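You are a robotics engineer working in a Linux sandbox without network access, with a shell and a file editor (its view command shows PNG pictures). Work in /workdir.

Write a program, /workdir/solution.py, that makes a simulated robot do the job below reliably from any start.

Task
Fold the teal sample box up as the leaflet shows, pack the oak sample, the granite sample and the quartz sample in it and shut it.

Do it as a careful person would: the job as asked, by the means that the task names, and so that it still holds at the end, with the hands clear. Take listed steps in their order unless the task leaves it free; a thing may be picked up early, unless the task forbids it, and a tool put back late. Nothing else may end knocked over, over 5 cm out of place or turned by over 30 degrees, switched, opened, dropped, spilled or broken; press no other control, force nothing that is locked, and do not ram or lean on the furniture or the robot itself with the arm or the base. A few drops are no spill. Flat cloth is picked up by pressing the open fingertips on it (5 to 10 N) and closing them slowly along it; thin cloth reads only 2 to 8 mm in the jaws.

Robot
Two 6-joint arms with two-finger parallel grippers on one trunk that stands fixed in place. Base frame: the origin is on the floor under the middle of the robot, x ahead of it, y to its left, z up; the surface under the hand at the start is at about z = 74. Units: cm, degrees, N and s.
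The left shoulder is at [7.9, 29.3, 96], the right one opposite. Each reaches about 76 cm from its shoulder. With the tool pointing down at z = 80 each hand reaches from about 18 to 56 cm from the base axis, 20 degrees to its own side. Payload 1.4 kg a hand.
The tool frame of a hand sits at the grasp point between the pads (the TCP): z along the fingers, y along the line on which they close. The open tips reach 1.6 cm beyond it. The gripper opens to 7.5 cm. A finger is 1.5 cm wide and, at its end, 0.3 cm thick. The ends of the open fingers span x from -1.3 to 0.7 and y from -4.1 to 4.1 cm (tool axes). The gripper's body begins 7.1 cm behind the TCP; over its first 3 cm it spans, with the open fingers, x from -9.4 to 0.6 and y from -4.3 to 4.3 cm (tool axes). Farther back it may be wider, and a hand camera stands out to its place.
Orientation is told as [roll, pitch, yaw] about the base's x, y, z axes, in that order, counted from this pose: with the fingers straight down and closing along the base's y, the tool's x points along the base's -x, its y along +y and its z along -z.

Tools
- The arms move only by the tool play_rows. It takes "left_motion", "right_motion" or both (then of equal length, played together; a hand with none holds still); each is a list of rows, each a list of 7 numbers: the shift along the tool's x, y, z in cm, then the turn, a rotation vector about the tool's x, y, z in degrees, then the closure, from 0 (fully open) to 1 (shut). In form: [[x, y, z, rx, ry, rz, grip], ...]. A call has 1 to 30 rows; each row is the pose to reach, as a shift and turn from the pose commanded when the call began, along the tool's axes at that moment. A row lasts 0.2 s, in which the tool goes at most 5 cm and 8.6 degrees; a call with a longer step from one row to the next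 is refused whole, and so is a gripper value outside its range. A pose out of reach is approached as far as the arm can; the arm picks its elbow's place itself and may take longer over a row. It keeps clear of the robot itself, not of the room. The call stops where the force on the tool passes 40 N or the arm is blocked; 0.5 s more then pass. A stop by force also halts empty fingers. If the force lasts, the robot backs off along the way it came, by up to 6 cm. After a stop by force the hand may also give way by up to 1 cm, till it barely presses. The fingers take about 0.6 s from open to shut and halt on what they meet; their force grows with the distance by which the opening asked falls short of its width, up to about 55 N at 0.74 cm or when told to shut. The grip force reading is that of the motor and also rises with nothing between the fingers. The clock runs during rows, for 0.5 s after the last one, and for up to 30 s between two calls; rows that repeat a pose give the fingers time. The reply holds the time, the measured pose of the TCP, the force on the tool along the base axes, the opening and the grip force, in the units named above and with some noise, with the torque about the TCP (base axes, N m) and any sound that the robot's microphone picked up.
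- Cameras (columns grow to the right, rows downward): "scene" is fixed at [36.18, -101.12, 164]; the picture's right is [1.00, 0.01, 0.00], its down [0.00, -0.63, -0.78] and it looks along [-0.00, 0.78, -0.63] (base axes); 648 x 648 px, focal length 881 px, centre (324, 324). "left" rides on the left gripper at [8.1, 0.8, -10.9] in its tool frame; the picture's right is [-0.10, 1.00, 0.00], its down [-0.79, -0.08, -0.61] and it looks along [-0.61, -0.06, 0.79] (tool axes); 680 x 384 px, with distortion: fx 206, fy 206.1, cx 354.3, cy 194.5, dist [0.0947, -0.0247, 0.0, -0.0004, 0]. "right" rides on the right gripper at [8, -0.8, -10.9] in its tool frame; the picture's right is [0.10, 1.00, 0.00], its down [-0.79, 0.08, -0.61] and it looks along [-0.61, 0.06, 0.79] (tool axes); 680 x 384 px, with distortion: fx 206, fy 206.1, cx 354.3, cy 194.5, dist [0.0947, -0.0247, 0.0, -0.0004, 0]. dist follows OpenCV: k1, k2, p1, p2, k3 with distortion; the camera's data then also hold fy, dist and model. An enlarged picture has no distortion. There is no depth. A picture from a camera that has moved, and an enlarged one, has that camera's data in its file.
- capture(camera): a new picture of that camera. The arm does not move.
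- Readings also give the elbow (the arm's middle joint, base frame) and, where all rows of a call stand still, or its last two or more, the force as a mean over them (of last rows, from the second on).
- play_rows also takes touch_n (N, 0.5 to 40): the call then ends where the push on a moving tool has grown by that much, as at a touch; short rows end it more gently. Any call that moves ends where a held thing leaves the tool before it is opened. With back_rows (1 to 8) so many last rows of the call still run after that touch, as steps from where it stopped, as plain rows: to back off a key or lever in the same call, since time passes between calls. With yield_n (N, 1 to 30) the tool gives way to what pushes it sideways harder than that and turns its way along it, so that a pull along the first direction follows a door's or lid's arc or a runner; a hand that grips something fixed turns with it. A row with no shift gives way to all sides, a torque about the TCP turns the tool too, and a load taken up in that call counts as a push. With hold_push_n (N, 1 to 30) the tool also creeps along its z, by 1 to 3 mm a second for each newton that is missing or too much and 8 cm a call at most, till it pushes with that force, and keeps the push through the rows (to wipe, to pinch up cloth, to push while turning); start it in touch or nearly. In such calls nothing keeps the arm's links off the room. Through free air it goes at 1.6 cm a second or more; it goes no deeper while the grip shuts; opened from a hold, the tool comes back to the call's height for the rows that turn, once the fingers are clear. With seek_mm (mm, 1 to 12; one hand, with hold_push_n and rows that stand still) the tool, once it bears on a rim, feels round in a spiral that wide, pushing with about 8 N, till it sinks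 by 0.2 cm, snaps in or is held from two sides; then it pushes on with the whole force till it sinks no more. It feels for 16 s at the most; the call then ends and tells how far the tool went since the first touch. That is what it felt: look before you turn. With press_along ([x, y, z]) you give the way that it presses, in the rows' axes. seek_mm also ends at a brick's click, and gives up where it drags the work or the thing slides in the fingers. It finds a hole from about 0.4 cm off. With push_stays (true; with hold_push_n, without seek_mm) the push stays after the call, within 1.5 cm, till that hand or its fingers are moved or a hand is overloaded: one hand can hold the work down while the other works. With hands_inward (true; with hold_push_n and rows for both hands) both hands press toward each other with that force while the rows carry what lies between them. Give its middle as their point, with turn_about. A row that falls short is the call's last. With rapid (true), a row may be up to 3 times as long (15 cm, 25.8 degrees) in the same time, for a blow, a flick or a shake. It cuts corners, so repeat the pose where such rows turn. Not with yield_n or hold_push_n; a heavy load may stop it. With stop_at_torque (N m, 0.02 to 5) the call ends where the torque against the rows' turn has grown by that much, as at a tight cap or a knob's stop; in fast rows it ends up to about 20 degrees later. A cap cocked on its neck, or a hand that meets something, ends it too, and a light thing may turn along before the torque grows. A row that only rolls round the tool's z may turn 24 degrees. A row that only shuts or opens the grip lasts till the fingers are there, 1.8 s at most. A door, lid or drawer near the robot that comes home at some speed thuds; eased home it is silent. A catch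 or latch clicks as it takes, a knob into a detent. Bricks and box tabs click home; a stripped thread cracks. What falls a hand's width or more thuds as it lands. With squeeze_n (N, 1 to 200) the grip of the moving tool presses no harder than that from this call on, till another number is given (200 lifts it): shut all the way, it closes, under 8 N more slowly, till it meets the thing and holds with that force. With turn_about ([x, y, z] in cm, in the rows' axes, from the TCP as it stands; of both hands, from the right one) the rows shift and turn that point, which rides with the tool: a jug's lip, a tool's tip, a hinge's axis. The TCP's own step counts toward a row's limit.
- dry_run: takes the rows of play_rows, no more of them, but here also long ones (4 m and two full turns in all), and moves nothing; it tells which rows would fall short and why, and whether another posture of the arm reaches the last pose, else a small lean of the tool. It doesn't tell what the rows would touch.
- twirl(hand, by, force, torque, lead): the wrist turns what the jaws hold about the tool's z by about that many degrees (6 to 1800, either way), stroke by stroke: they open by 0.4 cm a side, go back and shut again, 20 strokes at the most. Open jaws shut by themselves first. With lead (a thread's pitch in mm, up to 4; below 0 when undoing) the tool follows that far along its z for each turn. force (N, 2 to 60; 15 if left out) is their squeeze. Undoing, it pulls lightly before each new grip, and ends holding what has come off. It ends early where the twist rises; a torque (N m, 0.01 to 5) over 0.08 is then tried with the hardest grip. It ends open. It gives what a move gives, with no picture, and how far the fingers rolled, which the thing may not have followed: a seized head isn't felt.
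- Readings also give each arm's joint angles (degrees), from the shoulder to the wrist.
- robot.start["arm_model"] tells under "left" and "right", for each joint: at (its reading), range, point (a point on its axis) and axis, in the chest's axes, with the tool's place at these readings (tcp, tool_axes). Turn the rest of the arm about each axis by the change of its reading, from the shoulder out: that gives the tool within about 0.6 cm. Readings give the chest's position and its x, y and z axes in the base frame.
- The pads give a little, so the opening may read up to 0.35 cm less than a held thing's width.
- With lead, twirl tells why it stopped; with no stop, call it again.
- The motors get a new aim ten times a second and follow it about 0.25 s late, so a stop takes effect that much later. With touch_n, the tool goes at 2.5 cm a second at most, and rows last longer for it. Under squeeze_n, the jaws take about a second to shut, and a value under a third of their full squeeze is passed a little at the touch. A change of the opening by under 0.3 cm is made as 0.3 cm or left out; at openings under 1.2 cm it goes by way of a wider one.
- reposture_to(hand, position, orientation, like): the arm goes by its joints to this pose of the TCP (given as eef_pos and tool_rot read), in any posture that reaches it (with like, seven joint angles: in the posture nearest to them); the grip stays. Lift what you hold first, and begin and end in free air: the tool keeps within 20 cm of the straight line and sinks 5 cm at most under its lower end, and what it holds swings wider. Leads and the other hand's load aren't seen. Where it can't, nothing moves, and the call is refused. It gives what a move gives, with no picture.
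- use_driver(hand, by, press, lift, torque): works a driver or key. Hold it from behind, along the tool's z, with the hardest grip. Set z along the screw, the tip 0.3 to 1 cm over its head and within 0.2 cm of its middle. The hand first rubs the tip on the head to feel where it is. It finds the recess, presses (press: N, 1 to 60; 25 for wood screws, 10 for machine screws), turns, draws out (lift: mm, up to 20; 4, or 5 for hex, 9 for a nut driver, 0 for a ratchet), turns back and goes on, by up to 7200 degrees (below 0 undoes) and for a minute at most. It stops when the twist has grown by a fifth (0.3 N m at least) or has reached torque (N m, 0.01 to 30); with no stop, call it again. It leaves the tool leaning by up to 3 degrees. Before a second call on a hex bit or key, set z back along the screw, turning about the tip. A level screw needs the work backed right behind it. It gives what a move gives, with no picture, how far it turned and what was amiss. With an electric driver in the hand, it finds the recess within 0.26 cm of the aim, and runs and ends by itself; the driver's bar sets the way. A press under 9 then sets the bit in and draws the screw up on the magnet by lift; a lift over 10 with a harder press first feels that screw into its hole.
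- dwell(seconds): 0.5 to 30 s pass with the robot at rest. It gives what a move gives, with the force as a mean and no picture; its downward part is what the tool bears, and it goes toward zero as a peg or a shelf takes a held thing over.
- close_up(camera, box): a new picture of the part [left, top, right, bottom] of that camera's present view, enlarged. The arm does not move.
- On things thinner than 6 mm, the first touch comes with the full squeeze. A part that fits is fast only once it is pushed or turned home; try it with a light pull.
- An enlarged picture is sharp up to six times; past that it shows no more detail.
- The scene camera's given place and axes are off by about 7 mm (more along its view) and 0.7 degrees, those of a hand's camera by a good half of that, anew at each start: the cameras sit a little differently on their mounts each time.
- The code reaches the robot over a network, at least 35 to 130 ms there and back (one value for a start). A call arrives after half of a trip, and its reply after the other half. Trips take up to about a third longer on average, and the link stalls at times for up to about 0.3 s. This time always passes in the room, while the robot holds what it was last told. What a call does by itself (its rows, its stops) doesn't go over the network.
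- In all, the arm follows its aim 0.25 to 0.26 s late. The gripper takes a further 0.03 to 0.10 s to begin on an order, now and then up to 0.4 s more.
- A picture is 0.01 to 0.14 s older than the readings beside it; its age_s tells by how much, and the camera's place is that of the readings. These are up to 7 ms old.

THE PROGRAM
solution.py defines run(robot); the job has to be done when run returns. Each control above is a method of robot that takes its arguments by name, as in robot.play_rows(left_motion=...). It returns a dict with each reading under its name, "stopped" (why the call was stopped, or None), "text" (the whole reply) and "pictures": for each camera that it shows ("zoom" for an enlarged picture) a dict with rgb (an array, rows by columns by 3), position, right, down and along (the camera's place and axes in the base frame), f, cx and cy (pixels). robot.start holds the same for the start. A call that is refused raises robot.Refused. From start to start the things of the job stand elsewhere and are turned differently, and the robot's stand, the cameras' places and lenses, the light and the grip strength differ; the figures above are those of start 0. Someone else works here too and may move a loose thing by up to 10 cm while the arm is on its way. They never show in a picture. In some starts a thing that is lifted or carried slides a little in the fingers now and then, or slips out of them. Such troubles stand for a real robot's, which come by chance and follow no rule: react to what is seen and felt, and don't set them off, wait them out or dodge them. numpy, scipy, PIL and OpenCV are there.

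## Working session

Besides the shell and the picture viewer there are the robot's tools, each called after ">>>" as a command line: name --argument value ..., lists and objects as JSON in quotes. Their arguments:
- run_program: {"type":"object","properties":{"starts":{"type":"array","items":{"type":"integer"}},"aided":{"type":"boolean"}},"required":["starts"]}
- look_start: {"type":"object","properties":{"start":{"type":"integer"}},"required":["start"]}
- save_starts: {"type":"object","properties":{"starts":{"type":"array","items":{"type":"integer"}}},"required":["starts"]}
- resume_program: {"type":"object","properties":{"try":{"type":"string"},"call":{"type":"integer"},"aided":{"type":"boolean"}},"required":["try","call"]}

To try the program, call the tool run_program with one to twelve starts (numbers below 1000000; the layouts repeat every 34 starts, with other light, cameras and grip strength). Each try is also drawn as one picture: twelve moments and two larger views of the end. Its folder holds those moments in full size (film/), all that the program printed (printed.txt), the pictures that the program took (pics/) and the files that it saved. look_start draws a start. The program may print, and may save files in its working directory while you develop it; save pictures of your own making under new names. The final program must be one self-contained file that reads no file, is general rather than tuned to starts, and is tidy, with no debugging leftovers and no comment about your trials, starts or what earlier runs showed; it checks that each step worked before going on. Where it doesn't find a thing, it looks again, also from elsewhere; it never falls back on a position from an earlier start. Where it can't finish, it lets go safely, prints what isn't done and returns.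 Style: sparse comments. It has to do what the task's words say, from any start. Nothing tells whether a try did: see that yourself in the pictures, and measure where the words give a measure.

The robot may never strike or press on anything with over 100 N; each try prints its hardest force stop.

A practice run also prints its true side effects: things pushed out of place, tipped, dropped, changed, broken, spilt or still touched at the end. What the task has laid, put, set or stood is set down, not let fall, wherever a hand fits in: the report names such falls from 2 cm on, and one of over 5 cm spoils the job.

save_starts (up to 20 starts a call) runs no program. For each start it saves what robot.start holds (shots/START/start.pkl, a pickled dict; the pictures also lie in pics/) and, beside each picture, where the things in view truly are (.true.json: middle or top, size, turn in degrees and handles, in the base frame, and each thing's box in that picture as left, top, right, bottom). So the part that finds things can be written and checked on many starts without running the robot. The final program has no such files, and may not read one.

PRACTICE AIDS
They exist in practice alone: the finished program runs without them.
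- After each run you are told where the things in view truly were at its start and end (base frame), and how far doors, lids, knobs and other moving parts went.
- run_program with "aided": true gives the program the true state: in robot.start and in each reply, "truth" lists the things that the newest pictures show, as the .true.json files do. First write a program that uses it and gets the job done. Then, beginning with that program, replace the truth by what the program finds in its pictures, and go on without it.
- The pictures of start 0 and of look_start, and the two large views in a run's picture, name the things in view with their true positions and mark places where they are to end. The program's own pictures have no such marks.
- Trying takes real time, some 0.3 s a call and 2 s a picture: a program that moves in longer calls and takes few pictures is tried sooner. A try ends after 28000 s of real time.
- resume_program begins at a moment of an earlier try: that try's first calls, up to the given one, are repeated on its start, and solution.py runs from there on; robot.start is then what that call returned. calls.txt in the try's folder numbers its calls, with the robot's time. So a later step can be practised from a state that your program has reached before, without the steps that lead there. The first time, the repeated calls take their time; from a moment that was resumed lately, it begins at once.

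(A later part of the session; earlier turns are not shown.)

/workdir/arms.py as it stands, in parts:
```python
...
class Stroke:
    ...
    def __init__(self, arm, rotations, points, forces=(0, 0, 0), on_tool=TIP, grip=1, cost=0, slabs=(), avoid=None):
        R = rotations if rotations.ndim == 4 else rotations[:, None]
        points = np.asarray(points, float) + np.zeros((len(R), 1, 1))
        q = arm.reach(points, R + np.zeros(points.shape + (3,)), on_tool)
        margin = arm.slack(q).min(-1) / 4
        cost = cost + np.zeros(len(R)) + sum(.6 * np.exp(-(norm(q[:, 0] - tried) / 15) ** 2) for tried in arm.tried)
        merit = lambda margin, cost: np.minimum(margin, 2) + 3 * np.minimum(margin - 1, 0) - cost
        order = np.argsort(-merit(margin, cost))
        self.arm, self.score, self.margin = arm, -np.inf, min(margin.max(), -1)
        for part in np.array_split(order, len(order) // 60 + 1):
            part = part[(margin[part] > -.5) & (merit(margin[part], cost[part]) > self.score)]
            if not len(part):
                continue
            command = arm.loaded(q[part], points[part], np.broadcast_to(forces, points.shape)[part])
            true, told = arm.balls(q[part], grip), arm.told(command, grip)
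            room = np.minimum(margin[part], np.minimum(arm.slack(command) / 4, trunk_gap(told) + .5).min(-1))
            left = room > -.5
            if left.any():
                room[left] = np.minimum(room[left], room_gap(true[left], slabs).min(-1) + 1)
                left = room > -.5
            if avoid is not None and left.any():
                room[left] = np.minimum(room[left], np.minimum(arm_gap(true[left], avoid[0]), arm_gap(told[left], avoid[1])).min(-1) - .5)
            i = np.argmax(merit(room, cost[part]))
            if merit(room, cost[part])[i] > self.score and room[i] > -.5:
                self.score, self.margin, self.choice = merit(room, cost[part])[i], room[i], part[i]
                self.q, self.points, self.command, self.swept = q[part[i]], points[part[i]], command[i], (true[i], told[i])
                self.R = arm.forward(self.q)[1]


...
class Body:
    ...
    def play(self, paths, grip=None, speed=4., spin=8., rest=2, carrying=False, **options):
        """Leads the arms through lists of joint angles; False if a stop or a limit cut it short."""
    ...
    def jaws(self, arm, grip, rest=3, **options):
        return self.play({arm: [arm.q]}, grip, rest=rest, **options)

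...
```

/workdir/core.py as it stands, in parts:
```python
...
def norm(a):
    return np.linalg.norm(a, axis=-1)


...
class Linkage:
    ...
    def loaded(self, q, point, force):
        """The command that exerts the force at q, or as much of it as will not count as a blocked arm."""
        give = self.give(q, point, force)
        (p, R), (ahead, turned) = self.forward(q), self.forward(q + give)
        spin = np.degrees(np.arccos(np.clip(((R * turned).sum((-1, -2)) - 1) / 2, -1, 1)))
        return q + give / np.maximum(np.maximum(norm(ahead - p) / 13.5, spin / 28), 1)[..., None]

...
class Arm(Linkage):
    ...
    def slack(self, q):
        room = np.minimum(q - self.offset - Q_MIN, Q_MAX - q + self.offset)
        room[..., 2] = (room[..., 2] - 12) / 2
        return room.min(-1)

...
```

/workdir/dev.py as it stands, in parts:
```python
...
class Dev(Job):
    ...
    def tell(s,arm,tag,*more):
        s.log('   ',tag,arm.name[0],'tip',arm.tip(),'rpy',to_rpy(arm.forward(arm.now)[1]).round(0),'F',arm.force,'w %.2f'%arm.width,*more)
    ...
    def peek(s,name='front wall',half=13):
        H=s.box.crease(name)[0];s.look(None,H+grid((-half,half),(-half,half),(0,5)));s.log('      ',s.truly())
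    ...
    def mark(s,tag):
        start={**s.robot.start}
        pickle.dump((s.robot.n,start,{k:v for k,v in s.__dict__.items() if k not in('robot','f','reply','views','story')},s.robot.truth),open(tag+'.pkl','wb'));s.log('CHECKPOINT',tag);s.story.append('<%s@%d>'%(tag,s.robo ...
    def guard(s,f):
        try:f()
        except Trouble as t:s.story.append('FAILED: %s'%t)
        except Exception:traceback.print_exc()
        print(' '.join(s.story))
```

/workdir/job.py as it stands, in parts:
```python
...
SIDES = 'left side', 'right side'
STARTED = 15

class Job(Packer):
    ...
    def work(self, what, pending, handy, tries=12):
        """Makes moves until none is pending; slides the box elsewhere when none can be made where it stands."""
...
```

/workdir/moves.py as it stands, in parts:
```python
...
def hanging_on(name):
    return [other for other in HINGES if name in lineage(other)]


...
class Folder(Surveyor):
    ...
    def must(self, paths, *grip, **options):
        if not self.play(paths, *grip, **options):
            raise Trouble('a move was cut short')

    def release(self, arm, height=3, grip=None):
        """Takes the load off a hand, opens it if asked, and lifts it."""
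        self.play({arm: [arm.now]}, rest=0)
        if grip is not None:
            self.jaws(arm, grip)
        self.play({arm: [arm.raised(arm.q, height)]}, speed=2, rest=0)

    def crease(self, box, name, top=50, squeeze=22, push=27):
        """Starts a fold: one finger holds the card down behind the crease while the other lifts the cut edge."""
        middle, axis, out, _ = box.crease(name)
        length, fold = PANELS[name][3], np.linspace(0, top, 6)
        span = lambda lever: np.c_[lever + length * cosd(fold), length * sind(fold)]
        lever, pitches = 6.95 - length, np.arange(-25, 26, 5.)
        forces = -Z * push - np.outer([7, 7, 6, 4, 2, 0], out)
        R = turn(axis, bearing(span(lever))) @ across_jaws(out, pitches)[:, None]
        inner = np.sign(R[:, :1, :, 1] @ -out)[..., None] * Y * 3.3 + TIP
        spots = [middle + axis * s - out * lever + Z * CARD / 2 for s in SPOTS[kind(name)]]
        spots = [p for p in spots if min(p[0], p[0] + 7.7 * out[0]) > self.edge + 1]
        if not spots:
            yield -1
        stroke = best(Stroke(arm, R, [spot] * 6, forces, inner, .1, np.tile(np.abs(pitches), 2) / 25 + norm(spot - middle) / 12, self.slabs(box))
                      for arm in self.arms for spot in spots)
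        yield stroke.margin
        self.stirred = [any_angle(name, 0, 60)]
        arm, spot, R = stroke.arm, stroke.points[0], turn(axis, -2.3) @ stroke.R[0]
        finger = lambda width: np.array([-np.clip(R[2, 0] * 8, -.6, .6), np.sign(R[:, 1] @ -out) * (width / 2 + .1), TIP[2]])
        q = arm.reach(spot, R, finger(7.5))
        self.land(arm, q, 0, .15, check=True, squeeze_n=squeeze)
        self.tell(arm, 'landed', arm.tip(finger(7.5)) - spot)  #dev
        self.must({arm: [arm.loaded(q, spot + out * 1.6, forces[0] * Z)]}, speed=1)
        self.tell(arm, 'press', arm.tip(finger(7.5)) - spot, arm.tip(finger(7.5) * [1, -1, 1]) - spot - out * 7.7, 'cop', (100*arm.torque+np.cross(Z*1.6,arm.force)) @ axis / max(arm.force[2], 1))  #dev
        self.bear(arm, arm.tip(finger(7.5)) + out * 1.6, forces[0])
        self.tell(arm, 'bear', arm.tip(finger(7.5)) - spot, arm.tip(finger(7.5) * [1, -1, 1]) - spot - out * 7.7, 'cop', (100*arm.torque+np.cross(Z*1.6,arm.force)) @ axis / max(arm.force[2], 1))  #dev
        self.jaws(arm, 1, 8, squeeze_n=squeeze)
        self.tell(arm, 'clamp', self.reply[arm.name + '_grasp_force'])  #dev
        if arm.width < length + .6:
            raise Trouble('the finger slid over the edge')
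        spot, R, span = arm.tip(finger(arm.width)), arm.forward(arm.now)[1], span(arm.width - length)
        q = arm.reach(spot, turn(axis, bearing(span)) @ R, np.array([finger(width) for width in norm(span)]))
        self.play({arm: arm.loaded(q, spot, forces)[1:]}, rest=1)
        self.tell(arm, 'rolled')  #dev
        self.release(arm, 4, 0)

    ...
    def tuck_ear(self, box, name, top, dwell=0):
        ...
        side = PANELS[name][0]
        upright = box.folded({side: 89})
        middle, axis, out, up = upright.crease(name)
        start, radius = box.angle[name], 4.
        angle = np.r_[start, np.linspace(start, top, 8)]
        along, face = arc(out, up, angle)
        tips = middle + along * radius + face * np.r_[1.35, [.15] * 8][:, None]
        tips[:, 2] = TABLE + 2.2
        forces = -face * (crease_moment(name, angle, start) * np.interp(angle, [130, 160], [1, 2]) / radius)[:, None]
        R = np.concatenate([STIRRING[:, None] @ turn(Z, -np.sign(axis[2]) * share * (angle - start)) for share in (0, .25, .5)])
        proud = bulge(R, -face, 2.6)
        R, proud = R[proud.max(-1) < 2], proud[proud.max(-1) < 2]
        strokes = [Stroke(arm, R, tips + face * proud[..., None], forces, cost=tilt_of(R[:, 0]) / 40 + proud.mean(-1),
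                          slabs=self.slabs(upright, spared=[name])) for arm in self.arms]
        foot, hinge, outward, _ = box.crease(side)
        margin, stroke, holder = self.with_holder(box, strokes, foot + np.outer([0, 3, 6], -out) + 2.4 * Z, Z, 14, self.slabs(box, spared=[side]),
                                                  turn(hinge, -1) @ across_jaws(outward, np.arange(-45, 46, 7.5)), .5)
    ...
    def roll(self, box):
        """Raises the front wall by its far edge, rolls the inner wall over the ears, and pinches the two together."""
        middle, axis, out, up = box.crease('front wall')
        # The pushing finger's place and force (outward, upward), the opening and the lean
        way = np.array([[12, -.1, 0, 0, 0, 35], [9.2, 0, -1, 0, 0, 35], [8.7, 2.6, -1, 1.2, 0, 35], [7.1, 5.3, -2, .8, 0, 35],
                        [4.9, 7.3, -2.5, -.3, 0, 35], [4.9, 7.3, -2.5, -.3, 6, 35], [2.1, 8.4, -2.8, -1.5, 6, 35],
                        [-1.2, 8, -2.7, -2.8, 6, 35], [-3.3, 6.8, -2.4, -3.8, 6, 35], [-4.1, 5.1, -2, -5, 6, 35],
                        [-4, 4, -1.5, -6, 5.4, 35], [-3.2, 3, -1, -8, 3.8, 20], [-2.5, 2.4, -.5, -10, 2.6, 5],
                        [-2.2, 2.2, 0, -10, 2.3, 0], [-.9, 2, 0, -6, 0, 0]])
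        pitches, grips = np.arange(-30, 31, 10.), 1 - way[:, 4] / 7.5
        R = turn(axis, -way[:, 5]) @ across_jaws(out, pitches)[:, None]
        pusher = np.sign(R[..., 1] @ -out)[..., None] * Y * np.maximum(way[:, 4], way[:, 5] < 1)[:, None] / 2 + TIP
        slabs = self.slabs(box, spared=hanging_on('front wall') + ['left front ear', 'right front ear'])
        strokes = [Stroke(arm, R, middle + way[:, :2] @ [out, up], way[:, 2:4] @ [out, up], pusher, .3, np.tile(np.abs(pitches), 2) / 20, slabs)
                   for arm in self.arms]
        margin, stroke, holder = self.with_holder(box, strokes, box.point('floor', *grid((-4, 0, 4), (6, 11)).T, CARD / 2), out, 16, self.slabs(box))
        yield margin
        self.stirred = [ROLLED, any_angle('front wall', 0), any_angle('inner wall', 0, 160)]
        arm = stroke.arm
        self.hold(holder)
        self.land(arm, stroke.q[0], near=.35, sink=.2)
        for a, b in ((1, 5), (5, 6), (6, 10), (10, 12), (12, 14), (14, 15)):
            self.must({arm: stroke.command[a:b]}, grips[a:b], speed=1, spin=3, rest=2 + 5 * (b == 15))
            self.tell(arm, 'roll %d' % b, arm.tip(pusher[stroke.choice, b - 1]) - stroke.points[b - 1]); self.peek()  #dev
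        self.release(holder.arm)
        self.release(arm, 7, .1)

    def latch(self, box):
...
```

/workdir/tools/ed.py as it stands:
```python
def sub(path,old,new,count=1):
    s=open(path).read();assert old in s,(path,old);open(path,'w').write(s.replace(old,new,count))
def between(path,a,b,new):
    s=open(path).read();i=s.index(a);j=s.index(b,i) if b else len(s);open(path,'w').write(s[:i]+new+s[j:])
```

>>> resume_program --try "064_start25" --call 145 --aided true

```text
start 25: the program ran to its end; ended at 600 s after 231 calls; force stops 0; side effects: none; picture: runs/066_start25/film.png
truly, at the start (base frame, cm): teal sample box middle [43.9, -6.8, 74.1], turned 176.0 degrees; oak sample middle [32.9, 24.1, 75.0], turned -172.0 degrees; teal sample box inside top [43.9, -6.9, 74.3], turned 176.0 degrees; granite sample middle [25.8, -47.2, 75.0], turned 180.0 degrees; quartz sample middle [39.5, -45.6, 75.0], turned -164.0 degrees; teal sample box right lid wing middle [31.5, -27.1, 74.1], turned to 0.0 degrees (shut 90.0, open 0.0); teal sample box lid flap middle [42.0, -37.1, 74.1], turned to 0.0 degrees (shut 90.0, open 0.0); teal sample box lid middle [42.6, -27.4, 74.1], turned to 0.0 degrees (shut 90.0, open 0.0); teal sample box right back ear middle [31.2, -16.5, 74.1], turned to 0.0 degrees (shut 90.0, open 0.0); teal sample box back wall middle [43.3, -17.4, 74.1], turned to -0.0 degrees (shut 90.0, open 0.0); teal sample box left lid wing middle [53.6, -28.5, 74.1], turned to 0.0 degrees (shut 90.0, open 0.0); teal sample box right side middle [31.8, -6.0, 74.1], turned to 0.0 degrees (shut 90.0, open 0.0); teal sample box inner wall middle [45.0, 9.4, 74.1], turned to 0.0 degrees (shut 90.0, open 0.0); teal sample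 box right front ear middle [32.6, 4.7, 74.1], turned to -0.0 degrees (shut 90.0, open 0.0); teal sample box wall top middle [44.8, 6.6, 74.1], turned to -0.0 degrees (shut 90.0, open 0.0); teal sample box left back ear middle [55.3, -18.1, 74.1], turned to 0.0 degrees (shut 90.0, open 0.0)
truly, at the end (base frame, cm): teal sample box middle [43.5, -10.5, 74.2], turned 177.0 degrees; oak sample middle [32.9, 24.1, 75.0], turned -172.0 degrees; teal sample box inside top [43.5, -10.6, 74.3], turned 177.0 degrees; granite sample middle [25.8, -47.2, 75.0], turned 180.0 degrees; quartz sample middle [39.6, -46.1, 75.0], turned -170.0 degrees; teal sample box right back ear middle [31.5, -19.6, 76.6], turned to -43.2 degrees (shut 90.0, open 0.0); teal sample box right lid wing middle [31.2, -30.8, 74.2], turned to 0.3 degrees (shut 90.0, open 0.0); teal sample box lid middle [42.3, -31.1, 74.2], turned to 0.0 degrees (shut 90.0, open 0.0); teal sample box back wall middle [42.9, -21.1, 74.1], turned to -0.0 degrees (shut 90.0, open 0.0); teal sample box lid flap middle [41.7, -40.8, 74.1], turned to -0.0 degrees (shut 90.0, open 0.0); teal sample box right side middle [33.9, -9.9, 76.6], turned to 91.6 degrees (shut 90.0, open 0.0); teal sample box left back ear middle [53.4, -21.5, 76.6], turned to -17.8 degrees (shut 90.0, open 0.0); teal sample box left lid wing middle [53.3, -32.1, 74.2], turned to 0.0 degrees (shut 90.0, open 0.0); teal sample box right front ear middle [37.3, -2.3, 76.5], turned to 91.5 degrees (shut 90.0, open 0.0); teal sample box left side middle [53.2, -11.0, 76.6], turned to 89.8 degrees (shut 90.0, open 0.0); teal sample box inner wall middle [44.1, -1.1, 80.1], turned to 63.8 degrees (shut 90.0, open 0.0)
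truly, parts that move: teal sample box right lid wing turns from 90 (shut) to 0 (open) degrees: 0 at the start, 0 to 0.3 on the way, 0.3 at the end; teal sample box lid flap turns from 90 (shut) to 0 (open) degrees: 0 at the start, 0 to 0 on the way, -0 at the end; teal sample box lid turns from 90 (shut) to 0 (open) degrees: 0 at the start, -0.1 to 0.1 on the way, 0 at the end; teal sample box right back ear turns from 90 (shut) to 0 (open) degrees: 0 at the start, -45.1 to 0 on the way, -43.2 at the end; teal sample box back wall turns from 90 (shut) to 0 (open) degrees: -0 at the start, -0.4 to 3.3 on the way, -0 at the end; teal sample box left lid wing turns from 90 (shut) to 0 (open) degrees: 0 at the start, 0 to 0 on the way, 0 at the end; teal sample box right side turns from 90 (shut) to 0 (open) degrees: 0 at the start, 0 to 96.2 on the way, 91.6 at the end; teal sample box inner wall turns from 90 (shut) to 0 (open) degrees: 0 at the start, -0.1 to 110.3 on the way, 63.8 at the end
tu-lfe=91 tu-rfe=91 <ears@193> cr-iw=13 [the finger slid over the edge] cr-iw=7 [the finger slid over the edge] cr-iw=16 ro- ro- ro- FAILED: rolling the front wall
```

```bash
cd /workdir; cut -c1-230 runs/066_start25/log.txt
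```

```text
145 turning the front ears in [('tuck_ear', 'left front ear'), ('tuck_ear', 'right front ear')] [1.2 0.6]
145 > tuck_ear left front ear
149 confirm 0.91 [ 0.  -0.1  0.1]
151     grip r tip [ 53.3 -12.8  76.8] rpy [  0. -23.  86.] F [-0.7 -0.3  1. ] w 0.23 [ 52.9 -12.9  76.6]
152     hold r tip [ 53.1 -12.9  76.6] rpy [  1. -22.  86.] F [ 0.  -0.1 13.7] w 0.23 [ 52.9 -12.9  76.6]
153        TRUE [ 43.9  -6.8 176. ] ls 90 rs 96 lfe -22 rfe -45 lbe -18 rbe -45
156     swept l tip [52.9 -2.8 78. ] rpy [-11. -26. -30.] F [-2.9  1.9  0. ] w 0.00 [50.4 -1.7 76.2] [-4.8  2.7  0.1]
156     hold r tip [ 53.2 -12.9  76.6] rpy [  1. -22.  86.] F [ 0.4  0.3 13.2] w 0.23
157        TRUE [ 44.   -6.8 176. ] ls 90 rs 96 lfe 172 rfe -45 lbe -18 rbe -45
168   seen 0.90 [ 44.1  -6.2 175.5] ls 90(1.0) rs 97(1.0) lfe 91(0.7) rfe -45(0.9) lbe -20(0.9) rbe -45(0.9) wt 4(0.9) TRUE [ 44.   -6.8 176. ] ls 90 rs 96 lfe 91 rfe -45 lbe -18 rbe -45
168 turning the front ears in [('tuck_ear', 'right front ear')] [2.]
168 > tuck_ear right front ear
174 confirm 0.89 [-0.1  0.   0.1]
176     grip r tip [ 34.2 -11.2  76.7] rpy [ -1. -30.  86.] F [-0.1 -0.2  0.2] w 0.23 [ 34.  -11.4  76.6]
177     hold r tip [ 34.1 -11.5  76.5] rpy [ -1. -30.  86.] F [ 0.5  1.3 13.9] w 0.23 [ 34.  -11.4  76.6]
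178        TRUE [ 44.3  -6.7 176. ] ls 90 rs 88 lfe 91 rfe -45 lbe -18 rbe -43
181     swept l tip [36.3 -0.7 76.5] rpy [ -9. -19. -44.] F [2.5 3.6 2.2] w 0.00 [37.6 -0.9 76.2] [5.2 1.9 0.1]
181     hold r tip [ 34.  -11.5  76.5] rpy [ -1. -30.  86.] F [-0.4 -0.8 15.6] w 0.27
182        TRUE [ 44.2  -6.7 176. ] ls 90 rs 88 lfe 91 rfe 172 lbe -18 rbe -43
193   seen 0.91 [ 44.2  -6.3 175.7] ls 90(1.0) rs 93(1.0) lfe 91(0.7) rfe 91(0.9) lbe -20(0.9) rbe -43(0.9) wt 5(0.8) TRUE [ 44.1  -6.8 176. ] ls 90 rs 92 lfe 91 rfe 92 lbe -18 rbe -43
193 CHECKPOINT ears
193 rolling the front wall [('crease', 'inner wall')] [1.2]
193 > crease inner wall
196 confirm 0.88 [-0.2 -0.   0.1]
203     landed l tip [46.   9.1 74.1] rpy [ -2. -20.  -4.] F [-1.1 -0.   5.4] w 7.49 [ 0.1 -0.  -0. ]
204     press l tip [45.4  9.7 73.6] rpy [ -1. -19.  -5.] F [-0.4 -0.7 26.1] w 7.49 [-0.5  0.6 -0.6] [-0.4  0.6 -1.1] cop -1.9
206     bear l tip [45.3  9.1 73.5] rpy [ -1. -19.  -5.] F [ 1.1  7.7 27.2] w 7.49 [-0.7  0.  -0.7] [-0.6  0.  -1.2] cop -2.4
207     clamp l tip [45.3  8.9 73.6] rpy [ -2. -19.  -5.] F [ 0.8  7.1 27.3] w 6.69 17.9
208     rolled l tip [45.6  8.4 75.6] rpy [ 37. -15. -17.] F [ 0.   2.9 26.7] w 5.28
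217   seen 0.91 [ 44.   -6.5 175.9] ls 90(1.0) rs 93(1.0) lfe 91(0.8) rfe 91(0.9) lbe -19(0.9) rbe -43(0.9) wt 4(0.8) iw 13(1.0) TRUE [ 44.   -7.1 176. ] ls 90 rs 92 lfe 91 rfe 91 lbe -18 rbe -43 iw 12
217 rolling the front wall [('crease', 'inner wall')] [0.5]
217 > crease inner wall
220 confirm 0.87 [-0.1  0.1  0.1]
227     landed r tip [43.   8.2 75.6] rpy [  1. -13.  -5.] F [1.2 1.2 0.2] w 7.49 [-0.7 -0.8  1.3]
228     press r tip [42.9  8.5 74.1] rpy [-1. -8. -5.] F [-1.  -4.7 23.6] w 7.45 [-0.9 -0.5  0. ] [-0.8 -0.5 -0.4] cop 3.6
230   !! ['stopped in row 3 (right hand): the arm was blocked (hand on something outside); the commanded pose is now the measured one'] stopped in row 3 (right hand): the arm was blocked (hand on something outside); the commanded 
232     bear r tip [43.   7.9 74.2] rpy [ 0. -7. -5.] F [ 0.4  5.5 14.3] w 7.49 [-0.7 -1.1  0.1] [-0.6 -1.1 -0.2] cop -3.1
233     clamp r tip [43.2  7.4 74.2] rpy [-0. -6. -5.] F [-0.7  2.8 13.5] w 0.00 11.5
233 trouble: the finger slid over the edge
243   seen 0.90 [ 43.8  -8.1 176.9] ls 91(1.0) rs 92(1.0) lfe 91(0.7) rfe 91(0.9) lbe -19(0.8) rbe -43(0.9) iw 7(1.0) TRUE [ 43.7  -8.6 177. ] ls 90 rs 92 lfe 91 rfe 91 lbe -18 rbe -43 iw 8
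243 rolling the front wall [('crease', 'inner wall')] [0.4]
243 > crease inner wall
246 confirm 0.88 [-0.   0.1  0. ]
254     landed r tip [42.5  6.7 75.9] rpy [ 1. -8. -3.] F [0.6 0.5 0. ] w 7.49 [-0.7 -0.7  1.6]
255     press r tip [42.6  6.9 73.9] rpy [-2. -5. -3.] F [-1.2  0.4 22.3] w 7.49 [-0.6 -0.5 -0.2] [-0.6 -0.5 -0.5] cop -3.6
257   !! ['stopped in row 3 (right hand): the arm was blocked (hand on something outside); the commanded pose is now the measured one'] stopped in row 3 (right hand): the arm was blocked (hand on something outside); the commanded 
259     bear r tip [42.7  6.3 74. ] rpy [-2. -5. -2.] F [-1.1  4.9 14.3] w 7.45 [-0.5 -1.1 -0. ] [-0.6 -1.1 -0.4] cop -3.4
260     clamp r tip [42.9  6.7 74.1] rpy [-1. -5. -2.] F [-1.3  5.  13.8] w 4.41 17.8
260 trouble: the finger slid over the edge
271   seen 0.90 [ 43.4  -9.7 177.6] ls 91(1.0) rs 92(1.0) lfe 91(0.7) rfe 91(0.9) lbe -19(0.8) rbe -42(0.8) iw 16(1.0) TRUE [ 43.2 -10.3 178. ] ls 90 rs 92 lfe 91 rfe 91 lbe -18 rbe -43 wt 2 iw 12
271 rolling the front wall [('roll', None)] [1.2]
271 > roll 
274 confirm 0.92 [-0.1  0.1 -0. ]
278     hold r tip [ 43.1 -15.8  74. ] rpy [  0.   0. -30.] F [-0.1 -0.1 13.8] w 0.00 [ 43.1 -15.7  74.3]
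283     roll 5 l tip [43.5  4.  80.3] rpy [-34.  -7.   3.] F [-0.   3.3 -0.4] w 0.00 [-0.4  0.6 -1.2]
284        TRUE [ 43.3 -10.3 178. ] ls 90 rs 92 lfe 91 rfe 91 lbe -18 rbe -43 fw 34 wt 12 iw 26
285     roll 6 l tip [43.6  5.3 79.6] rpy [-35.  -7.   3.] F [ 0.7  1.1 -0.3] w 6.04 [-0.4 -0.4 -0.1]
286        TRUE [ 43.3 -10.3 178. ] ls 90 rs 92 lfe 91 rfe 91 lbe -18 rbe -43 fw 51 wt 8 iw 20
287     roll 10 l tip [43.  -2.5 77.5] rpy [-35.  -7.   3.] F [-0.5  3.1  4.8] w 6.04 [-0.6  0.7 -0.1]
288        TRUE [ 43.3 -10.3 178. ] ls 90 rs 91 lfe 92 rfe 92 lbe -18 rbe -43 fw 91 wt 63 iw 29
289     roll 12 l tip [43.1 -3.1 75.7] rpy [-20.  -8.   1.] F [-0.6 -0.4  4.6] w 3.80 [-0.6 -0.1 -0.8]
290        TRUE [ 43.3 -10.3 178. ] ls 90 rs 91 lfe 90 rfe 91 lbe -18 rbe -43 fw 90 wt 98 iw 35
291     roll 14 l tip [43.  -2.6 75.2] rpy [-1. -8. -2.] F [-1.5  0.6  5.5] w 2.39 [-0.7  0.  -1.2]
292        TRUE [ 43.3 -10.3 178. ] ls 90 rs 91 lfe 90 rfe 91 lbe -18 rbe -43 fw 90 wt 98 iw 59
293     roll 15 l tip [43.1 -1.9 75.3] rpy [-0. -8. -2.] F [ 2.1 -2.1  5.2] w 0.84 [-0.6  0.1 -0.9]
294        TRUE [ 43.3 -10.3 178. ] ls 90 rs 91 lfe 90 rfe 90 lbe -18 rbe -43 fw 90 wt 70 iw 110
306   seen 0.80 [ 43.2  -9.6 177.5] ls 90(0.9) rs 93(1.0) lfe 89(0.7) rfe 88(0.6) lbe -20(0.8) rbe -43(0.8) fw 77(0.4) iw 82(0.5) TRUE [ 43.2 -10.1 178. ] ls 90 rs 91 lfe 89 rfe 90 lbe -18 rbe -43 fw 52 wt 55 iw 62
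306 rolling the front wall [('roll', None)] [1.4]
306 > roll 
309 confirm 0.80 [-0.1  0.2  0.1]
313     hold r tip [ 43.  -15.7  74. ] rpy [ -0.  -0. -60.] F [-0.8 -0.5 13.2] w 0.00 [ 43.  -15.6  74.3]
318     roll 5 l tip [43.1  2.7 81.1] rpy [-38. -15.   8.] F [-0.4  0.2 -1.1] w 0.00 [-0.7 -0.8 -0.3]
319        TRUE [ 43.2 -10.1 178. ] ls 90 rs 91 lfe 89 rfe 90 lbe -18 rbe -43 fw 52 wt 54 iw 62
320     roll 6 l tip [43.8  4.7 80.5] rpy [-38. -16.   9.] F [ 0.5 -0.4 -0.1] w 6.04 [-0.1 -1.2  0.8]
321        TRUE [ 43.2 -10.1 178. ] ls 90 rs 91 lfe 89 rfe 90 lbe -18 rbe -43 fw 52 wt 54 iw 62
322     roll 10 l tip [41.7 -1.9 75.8] rpy [-33. -14.   8.] F [-0.7  1.   1.5] w 6.04 [-1.8  1.1 -1.8]
323        TRUE [ 43.2 -10.1 178. ] ls 90 rs 91 lfe 91 rfe 90 lbe -18 rbe -43 fw 51 wt 56 iw 63
324     roll 12 l tip [41.8 -1.9 75.1] rpy [-19. -15.   4.] F [-2.3  1.9  5.1] w 4.41 [-1.7  0.9 -1.5]
325        TRUE [ 43.2 -10.2 178. ] ls 91 rs 92 lfe 134 rfe 129 lbe -18 rbe -43 fw 55 wt 12 iw 110
326     roll 14 l tip [42.2 -1.6 75.5] rpy [ -0. -16.  -3.] F [-4.8  6.5  7.4] w 4.48 [-1.4  0.9 -0.9]
327        TRUE [ 43.5 -10.2 176. ] ls 94 rs 92 lfe 158 rfe 133 lbe -18 rbe -43 fw 61 wt 18 iw 103 bw 3
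328     roll 15 l tip [42.2 -1.6 75.3] rpy [ -1. -16.  -3.] F [0.  0.8 1.8] w 4.48 [-1.3  0.2 -0.9]
329        TRUE [ 43.5 -10.2 176. ] ls 94 rs 92 lfe 159 rfe 92 lbe -18 rbe -43 fw 62 wt 19 iw 102 bw 2
341   seen 0.89 [ 43.6  -9.7 176.3] ls 91(1.0) rs 92(1.0) lfe 90(0.9) rfe 90(0.7) lbe -19(0.9) rbe -43(0.8) fw 51(1.0) wt 25(0.7) iw 69(0.9) TRUE [ 43.5 -10.3 176. ] ls 90 rs 92 lfe 92 rfe 92 lbe -18 rbe -43 fw 51 wt 29 iw 64
341 rolling the front wall [('roll', None)] [1.2]
341 > roll 
344 confirm 0.82 [-0.1  0.3 -0.1]
348     hold r tip [ 43.4 -15.8  74. ] rpy [14. -0. 30.] F [-0.8  0.2 14.1] w 0.00 [ 43.2 -15.7  74.3]
353     roll 5 l tip [43.7  2.5 80.8] rpy [-37.  -7.   1.] F [-0.3  0.1 -0.8] w 0.00 [-0.7 -0.8 -0.6]
354        TRUE [ 43.5 -10.3 176. ] ls 90 rs 92 lfe 91 rfe 92 lbe -18 rbe -43 fw 51 wt 29 iw 64
355     roll 6 l tip [44.3  4.6 80.1] rpy [-37.  -8.   1.] F [ 0.5 -0.1  0.3] w 6.00 [-0.3 -1.2  0.4]
356        TRUE [ 43.5 -10.3 176. ] ls 90 rs 92 lfe 91 rfe 92 lbe -18 rbe -43 fw 51 wt 29 iw 64
357     roll 10 l tip [42.4 -2.2 75.7] rpy [-32.  -6.   1.] F [-1.5  1.1  0.2] w 6.00 [-1.5  1.  -2. ]
358        TRUE [ 43.5 -10.3 176. ] ls 90 rs 92 lfe 91 rfe 92 lbe -18 rbe -43 fw 50 wt 29 iw 64
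359     roll 12 l tip [42.6 -1.7 74.6] rpy [-17.  -7.  -1.] F [-0.9  1.1  2.7] w 4.37 [-1.4  1.3 -2. ]
360        TRUE [ 43.5 -10.3 176. ] ls 90 rs 92 lfe 91 rfe 92 lbe -18 rbe -43 fw 50 wt 17 iw 88
361     roll 14 l tip [42.6 -1.  74.2] rpy [ 3. -7. -4.] F [-3.   3.9  4.1] w 4.37 [-1.4  1.6 -2.2]
362        TRUE [ 43.5 -10.3 176. ] ls 90 rs 92 lfe 91 rfe 92 lbe -18 rbe -43 fw 59 wt 26 iw 88
363     roll 15 l tip [42.7 -0.9 74.3] rpy [ 2. -7. -4.] F [ 0.3 -0.2  1.7] w 4.37 [-1.4  1.  -1.9]
364        TRUE [ 43.5 -10.3 176. ] ls 90 rs 92 lfe 91 rfe 92 lbe -18 rbe -43 fw 59 wt 27 iw 87
376   seen 0.89 [ 43.6 -10.  176.4] ls 91(1.0) rs 92(1.0) lfe 90(0.9) rfe 90(0.7) lbe -19(0.9) rbe -42(0.8) fw 51(0.9) wt 24(0.7) iw 70(0.8) TRUE [ 43.5 -10.5 177. ] ls 90 rs 92 lfe 91 rfe 92 lbe -18 rbe -43 fw 51 wt 29 iw 64
```

View /workdir/runs/066_start25/film.png

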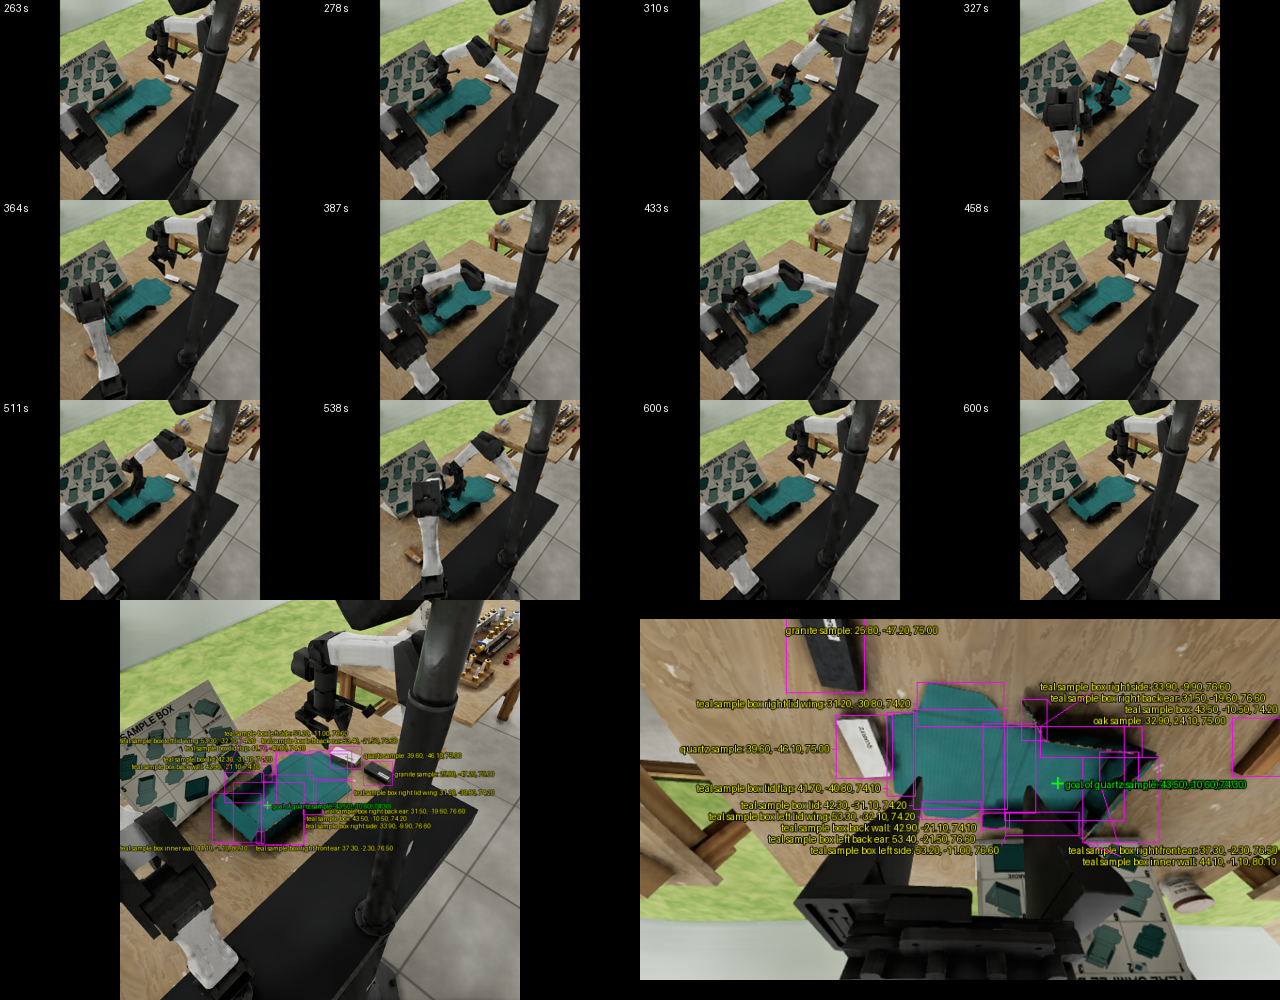

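```bash
cd /workdir
python - <<'E'
import sys;sys.path.insert(0,'tools')
from ed import *
sub('moves.py',"top=50, squeeze=22","top=58, squeeze=22")
sub('moves.py',"forces = -Z * push - np.outer([7, 7, 6, 4, 2, 0], out)","force = -Z * push - out * 7")
sub('moves.py',"""[spot] * 6, forces, inner, .1, np.tile(np.abs(pitches), 2) / 25 + norm(spot - middle) / 12, self.slabs(box))""","""[spot] * 6, force, inner, .1, np.tile(np.abs(pitches), 2) / 25 + norm(spot - middle) / 12, slabs)""")
sub('moves.py',"""        if not spots:
            yield -1
""","""        if not spots:
            yield -1
        slabs = self.slabs(box, spared=hanging_on(name))
""")
sub('moves.py',"forces[0] * Z)","force * Z)")
sub('moves.py',"out * 1.6, forces[0])","out * 1.6, force)")
sub('moves.py',"arm.loaded(q, spot, forces)[1:]","arm.loaded(q, spot, force)[1:]")
sub('core.py',"(room[..., 2] - 12) / 2","(room[..., 2] - 19) / 2")
sub('job.py',"STARTED = 15","STARTED = 11")
sub('arms.py',"sum(.6 * np.exp","sum(.35 * np.exp")
sub('moves.py',"np.interp(angle, [130, 160], [1, 2]) / radius","np.interp(angle, [130, 160], [1, 1.7]) / radius")
sub('moves.py',"""self.peek()  #dev
        self.release(holder.arm)
        self.release(arm, 7, .1)""","""self.peek()  #dev
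            if b == 14: self.kept = stroke, holder; self.mark('pinch'); self.ending()  #dev
        self.release(holder.arm)
        self.release(arm, 7, .1)""")
E
cat > solution.py <<'E'
import sys;sys.path.insert(0,'/workdir')
from dev import *
def run(robot):
    j=Dev(robot,'/workdir/runs/066_start25/ears.pkl')
    def ending():
        del j.ending
        stroke,holder=j.kept;arm=stroke.arm
        def show(t):j.tell(arm,t,j.reply[arm.name+'_grasp_force'],j.reply.get('heard'));j.peek()
        j.must({arm:stroke.command[14:]},1,speed=1,rest=8,squeeze_n=10);show('sq10')
        for n in(14,20):j.jaws(arm,1,8,squeeze_n=n);show('sq%d'%n)
        j.jaws(arm,1,8,squeeze_n=8);show('sq8')
        for f in(14,22):j.must({arm:[arm.loaded(stroke.q[14],stroke.points[14],-Z*f)]},speed=1);show('push%d'%f)
        j.play({arm:[arm.now]})
        for w in(1.3,1.7,2.2,3):j.jaws(arm,1-w/7.5,squeeze_n=200);show('w%.1f'%w)
        raise SystemError
    Dev.ending=lambda s:(setattr(j,'ending',0),ending())
    def f():
        j.work('rolling the front wall', j.front_wall, (39, 2, 10), 4)
    j.guard(f)
E
```

```text
(no output)
```

>>> resume_program --try "066_start25" --call 193 --aided true

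```text
start 25: the program ran to its end; ended at 457 s after 86 calls; force stops 0; side effects: sample box inner is still touched; sample box back is still touched; picture: runs/067_start25/film.png
truly, at the start (base frame, cm): teal sample box middle [43.9, -6.8, 74.1], turned 176.0 degrees; oak sample middle [32.9, 24.1, 75.0], turned -172.0 degrees; teal sample box inside top [43.9, -6.9, 74.3], turned 176.0 degrees; granite sample middle [25.8, -47.2, 75.0], turned 180.0 degrees; quartz sample middle [39.5, -45.6, 75.0], turned -164.0 degrees; teal sample box right lid wing middle [31.5, -27.1, 74.1], turned to 0.0 degrees (shut 90.0, open 0.0); teal sample box lid flap middle [42.0, -37.1, 74.1], turned to 0.0 degrees (shut 90.0, open 0.0); teal sample box lid middle [42.6, -27.4, 74.1], turned to 0.0 degrees (shut 90.0, open 0.0); teal sample box right back ear middle [31.2, -16.5, 74.1], turned to 0.0 degrees (shut 90.0, open 0.0); teal sample box back wall middle [43.3, -17.4, 74.1], turned to -0.0 degrees (shut 90.0, open 0.0); teal sample box left lid wing middle [53.6, -28.5, 74.1], turned to 0.0 degrees (shut 90.0, open 0.0); teal sample box right side middle [31.8, -6.0, 74.1], turned to 0.0 degrees (shut 90.0, open 0.0); teal sample box inner wall middle [45.0, 9.4, 74.1], turned to 0.0 degrees (shut 90.0, open 0.0); teal sample box right front ear middle [32.6, 4.7, 74.1], turned to -0.0 degrees (shut 90.0, open 0.0); teal sample box wall top middle [44.8, 6.6, 74.1], turned to -0.0 degrees (shut 90.0, open 0.0); teal sample box left back ear middle [55.3, -18.1, 74.1], turned to 0.0 degrees (shut 90.0, open 0.0)
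truly, at the end (base frame, cm): teal sample box middle [44.0, -7.5, 74.1], turned 176.0 degrees; oak sample middle [32.9, 24.1, 75.0], turned -172.0 degrees; teal sample box inside top [43.9, -7.7, 74.3], turned 176.0 degrees; granite sample middle [25.8, -47.2, 75.0], turned 180.0 degrees; quartz sample middle [39.5, -45.6, 75.0], turned -164.0 degrees; teal sample box inner wall middle [44.4, -0.8, 77.0], turned to 84.0 degrees (shut 90.0, open 0.0); teal sample box front wall middle [44.6, 0.7, 76.6], turned to 87.9 degrees (shut 90.0, open 0.0); teal sample box back wall middle [43.2, -18.1, 74.1], turned to -0.0 degrees (shut 90.0, open 0.0); teal sample box wall top middle [44.5, 0.5, 79.2], turned to 74.3 degrees (shut 90.0, open 0.0); teal sample box right front ear middle [37.9, 0.8, 76.5], turned to 89.6 degrees (shut 90.0, open 0.0); teal sample box left front ear middle [51.2, -0.2, 76.6], turned to 89.5 degrees (shut 90.0, open 0.0); teal sample box lid middle [42.5, -28.2, 74.1], turned to 0.0 degrees (shut 90.0, open 0.0); teal sample box left back ear middle [53.7, -18.7, 76.6], turned to -18.0 degrees (shut 90.0, open 0.0); teal sample box right side middle [34.4, -6.8, 76.6], turned to 91.4 degrees (shut 90.0, open 0.0); teal sample box right back ear middle [31.8, -16.5, 76.6], turned to -43.2 degrees (shut 90.0, open 0.0); teal sample box left side middle [53.6, -8.2, 76.6], turned to 89.8 degrees (shut 90.0, open 0.0)
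truly, parts that move: teal sample box right lid wing turns from 90 (shut) to 0 (open) degrees: 0 at the start, 0 to 0.3 on the way, 0.3 at the end; teal sample box lid flap turns from 90 (shut) to 0 (open) degrees: 0 at the start, 0 to 0 on the way, 0 at the end; teal sample box lid turns from 90 (shut) to 0 (open) degrees: 0 at the start, 0 to 0.1 on the way, 0 at the end; teal sample box right back ear turns from 90 (shut) to 0 (open) degrees: 0 at the start, -45.1 to 0 on the way, -43.2 at the end; teal sample box back wall turns from 90 (shut) to 0 (open) degrees: -0 at the start, -0.2 to 6.3 on the way, -0 at the end; teal sample box left lid wing turns from 90 (shut) to 0 (open) degrees: 0 at the start, 0 to 0 on the way, 0 at the end; teal sample box right side turns from 90 (shut) to 0 (open) degrees: 0 at the start, 0 to 96.2 on the way, 91.4 at the end; teal sample box inner wall turns from 90 (shut) to 0 (open) degrees: 0 at the start, 0 to 98 on the way, 84 at the end
Traceback (most recent call last):
  File "/workdir/dev.py", line 39, in guard
    try:f()
        ~^^
  File "solution.py", line 18, in f
    j.work('rolling the front wall', j.front_wall, (39, 2, 10), 4)
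    ~~~~~~^^^^^^^^^^^^^^^^^^^^^^^^^^^^^^^^^^^^^^^^^^^^^^^^^^^^^^^^
  File "/workdir/job.py", line 54, in work
    self.carry_out(plans[np.argmax(margins)])
    ~~~~~~~~~~~~~~^^^^^^^^^^^^^^^^^^^^^^^^^^^
  File "/workdir/dev.py", line 33, in carry_out
    super().carry_out(move)
    ~~~~~~~~~~~~~~~~~^^^^^^
  File "/workdir/job.py", line 12, in carry_out
    next(move, None)
    ~~~~^^^^^^^^^^^^
  File "/workdir/moves.py", line 251, in roll
    if b == 14: self.kept = stroke, holder; self.mark('pinch'); self.ending()  #dev
                                                                ~~~~~~~~~~~^^
  File "solution.py", line 16, in <lambda>
    Dev.ending=lambda s:(setattr(j,'ending',0),ending())
                                               ~~~~~~^^
  File "solution.py", line 15, in ending
    raise SystemError
SystemError
[a move was cut short] cr-iw=-2 cr-iw=21 <pinch@258>
```

```bash
cd /workdir; cut -c1-230 runs/067_start25/log.txt
```

```text
193 rolling the front wall [('crease', 'inner wall')] [1.2]
193 > crease inner wall
196 confirm 0.81 [-0.1  0.1  0. ]
203     landed r tip [44.6  7.6 74.7] rpy [ -2. -20.  -5.] F [-0.9 -1.3  5. ] w 7.49 [-1.4 -1.4  0.6]
204   !! ['stopped in row 13 (right hand): the arm was blocked (hand on something outside); the commanded pose is now the measured one'] stopped in row 13 (right hand): the arm was blocked (hand on something outside); the commande
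204 trouble: a move was cut short
215   seen 0.91 [ 44.2  -6.3 175.8] ls 91(1.0) rs 92(1.0) lfe 91(0.8) rfe 91(0.9) lbe -20(0.9) rbe -43(0.9) wt 6(0.8) TRUE [ 44.1  -6.9 176. ] ls 90 rs 92 lfe 91 rfe 92 lbe -18 rbe -43
215 rolling the front wall [('crease', 'inner wall')] [1.1]
215 > crease inner wall
218 confirm 0.89 [-0.2 -0.1  0.1]
221     landed l tip [46.   9.  74.2] rpy [ -2. -25.  -5.] F [-1.4 -0.   5. ] w 7.49 [ 0.1 -0.1  0. ]
222     press l tip [45.3  9.6 73.7] rpy [ -1. -24.  -6.] F [-0.7  0.3 24.8] w 7.49 [-0.6  0.5 -0.6] [-0.4  0.5 -1.2] cop -2.6
223     bear l tip [45.1  9.3 73.5] rpy [ -1. -24.  -6.] F [ 0.1  5.  27.3] w 7.49 [-0.8  0.2 -0.7] [-0.5  0.2 -1.3] cop -2.2
224     clamp l tip [45.1  9.1 73.3] rpy [ -1. -24.  -6.] F [-0.4  5.2 26.7] w 6.61 17.6
225     rolled l tip [45.4  7.9 75.6] rpy [ 44. -16. -22.] F [ 2.5  6.7 28.6] w 4.98
226   !! ['stopped in row 4 (left hand): the held thing left the tool; the commanded pose is now the measured one'] stopped in row 4 (left hand): the held thing left the tool; the commanded pose is now the measured one [-2.2, 1.5,
237   seen 0.91 [ 44.   -6.9 175.8] ls 91(1.0) rs 92(1.0) lfe 91(0.8) rfe 91(0.9) lbe -19(0.9) rbe -43(0.9) wt 6(0.8) iw 21(1.0) TRUE [ 43.9  -7.5 176. ] ls 90 rs 92 lfe 91 rfe 91 lbe -18 rbe -43 iw 22
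237 rolling the front wall [('roll', None)] [1.2]
237 > roll 
240 confirm 0.91 [-0.1  0.3 -0. ]
244     hold r tip [ 43.3 -18.1  74. ] rpy [-0. -0. -0.] F [-0.1 -0.5 13.8] w 0.00 [ 43.2 -17.9  74.3]
249     roll 5 l tip [44.9  7.1 80.1] rpy [-34.  -7.   2.] F [ 0.4  4.2 -0.7] w 0.00 [-0.1  1.  -1.4]
250        TRUE [ 43.9  -7.5 176. ] ls 92 rs 92 lfe 91 rfe 91 lbe -18 rbe -43 fw 14 wt 10 iw 42 bw 6
251     roll 6 l tip [45.   8.4 79.9] rpy [-35.  -8.   1.] F [0.1 2.1 0.5] w 6.04 [-0.2 -0.2  0.1]
252        TRUE [ 43.9  -7.5 176. ] ls 91 rs 92 lfe 91 rfe 91 lbe -18 rbe -43 fw 35 wt 7 iw 35 bw 6
253     roll 10 l tip [44.2  0.4 77.6] rpy [-34.  -8.   1.] F [-0.8  3.1  4.9] w 6.04 [-0.3  0.8 -0. ]
254        TRUE [ 43.9  -7.5 176. ] ls 90 rs 91 lfe 94 rfe 93 lbe -18 rbe -43 fw 91 wt 45 iw 49
255     roll 12 l tip [44.  -0.  75.4] rpy [-20.  -9.  -1.] F [-1.  -0.4  3.3] w 3.76 [-0.5  0.1 -1.1]
256        TRUE [ 43.9  -7.5 176. ] ls 90 rs 91 lfe 90 rfe 91 lbe -18 rbe -43 fw 88 wt 89 iw 52
257     roll 14 l tip [43.8  0.3 74.8] rpy [-1. -8. -4.] F [-1.1  1.   4.4] w 2.43 [-0.8  0.1 -1.6]
258        TRUE [ 43.9  -7.5 176. ] ls 90 rs 91 lfe 90 rfe 90 lbe -18 rbe -43 fw 89 wt 96 iw 63
258 CHECKPOINT pinch
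259     sq10 l tip [44.   0.4 74.8] rpy [-1. -8. -4.] F [ 1.7 -2.1  2.7] w 2.43 9.6 None
260        TRUE [ 43.9  -7.5 176. ] ls 90 rs 91 lfe 90 rfe 90 lbe -18 rbe -43 fw 89 wt 96 iw 63
261     sq14 l tip [44.   0.4 74.8] rpy [-1. -8. -4.] F [ 1.6 -1.7  2.9] w 2.43 9.7 None
262        TRUE [ 43.9  -7.5 176. ] ls 90 rs 91 lfe 90 rfe 90 lbe -18 rbe -43 fw 89 wt 96 iw 64
263     sq20 l tip [44.   0.5 74.8] rpy [-1. -8. -4.] F [ 0.6 -0.1  2.1] w 2.28 16.5 None
264        TRUE [ 43.9  -7.5 176. ] ls 90 rs 91 lfe 90 rfe 90 lbe -18 rbe -43 fw 89 wt 92 iw 70
265     sq8 l tip [44.   0.5 74.8] rpy [-1. -8. -4.] F [-0.1 -0.1  2.1] w 2.28 5.5 None
266        TRUE [ 43.9  -7.5 176. ] ls 90 rs 91 lfe 90 rfe 90 lbe -18 rbe -43 fw 89 wt 91 iw 71
267     push14 l tip [43.9  0.5 74.7] rpy [-1. -9. -4.] F [ 0.7 -1.4  9.1] w 2.28 5.9 None
268        TRUE [ 43.9  -7.5 176. ] ls 90 rs 91 lfe 90 rfe 90 lbe -18 rbe -43 fw 89 wt 91 iw 71
269     push22 l tip [43.8  0.6 74.5] rpy [-1. -8. -4.] F [ 0.4 -1.5 15. ] w 2.32 8.0 None
270        TRUE [ 43.9  -7.5 176. ] ls 90 rs 91 lfe 90 rfe 90 lbe -18 rbe -43 fw 89 wt 91 iw 71
272     w1.3 l tip [43.9  0.6 74.9] rpy [-1. -8. -4.] F [-0.3  1.7  1.7] w 1.52 16.8 None
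273        TRUE [ 44.   -7.5 176. ] ls 90 rs 91 lfe 90 rfe 90 lbe -18 rbe -43 fw 89 wt 74 iw 98
274     w1.7 l tip [43.9  0.5 74.8] rpy [-1. -8. -4.] F [-0.5  0.9  0.8] w 1.52 10.1 None
275        TRUE [ 44.   -7.5 176. ] ls 90 rs 91 lfe 90 rfe 90 lbe -18 rbe -43 fw 89 wt 74 iw 98
276     w2.2 l tip [44.   0.4 74.8] rpy [-1. -9. -4.] F [-0.8 -0.2  1.1] w 2.24 0.3 None
277        TRUE [ 44.   -7.5 176. ] ls 90 rs 91 lfe 90 rfe 90 lbe -18 rbe -43 fw 88 wt 75 iw 90
278     w3.0 l tip [44.   0.3 74.9] rpy [-2. -9. -4.] F [-0.6 -0.6  0.9] w 3.04 0.0 None
279        TRUE [ 44.   -7.5 176. ] ls 90 rs 91 lfe 90 rfe 90 lbe -18 rbe -43 fw 88 wt 74 iw 84
```

```bash
cd /workdir && ls runs/067_start25; sed -n '196,206p' runs/067_start25/calls.txt | cut -c1-400
cat > solution.py <<'E'
import sys;sys.path.insert(0,'/workdir')
from dev import *
def run(robot):
    j=Dev(robot,'/workdir/runs/067_start25/pinch.pkl')
    def f():
        stroke,holder=j.kept;arm=stroke.arm
        def show(t):j.tell(arm,t,j.reply[arm.name+'_grasp_force'],j.reply.get('heard'));j.peek()
        j.must({arm:stroke.command[14:]},1,speed=1,rest=8,squeeze_n=34);show('sq34')
        for n in(200,15,8,3):j.jaws(arm,1,8,squeeze_n=n);show('sq%d'%n)
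        for f in(14,24):j.must({arm:[arm.loaded(stroke.q[14],stroke.points[14],-Z*f)]},speed=1);show('push%d'%f)
        j.play({arm:[arm.now]})
        for w in(1.3,1.7,2.2):j.jaws(arm,1-w/7.5,squeeze_n=200);show('w%.1f'%w)
    j.guard(f)
E
```

```text
calls.txt
film
film.png
log.txt
pics
pinch.pkl
printed.txt
shots.pkl
solution.py
196 350.3 s close_up
197 351.5 s play_rows
198 352.9 s play_rows
199 354.0 s play_rows
200 355.2 s play_rows
201 356.3 s play_rows
202 357.5 s play_rows
203 358.8 s play_rows
204 362.2 s play_rows
205 362.9 s play_rows
206 364.3 s play_rows
```

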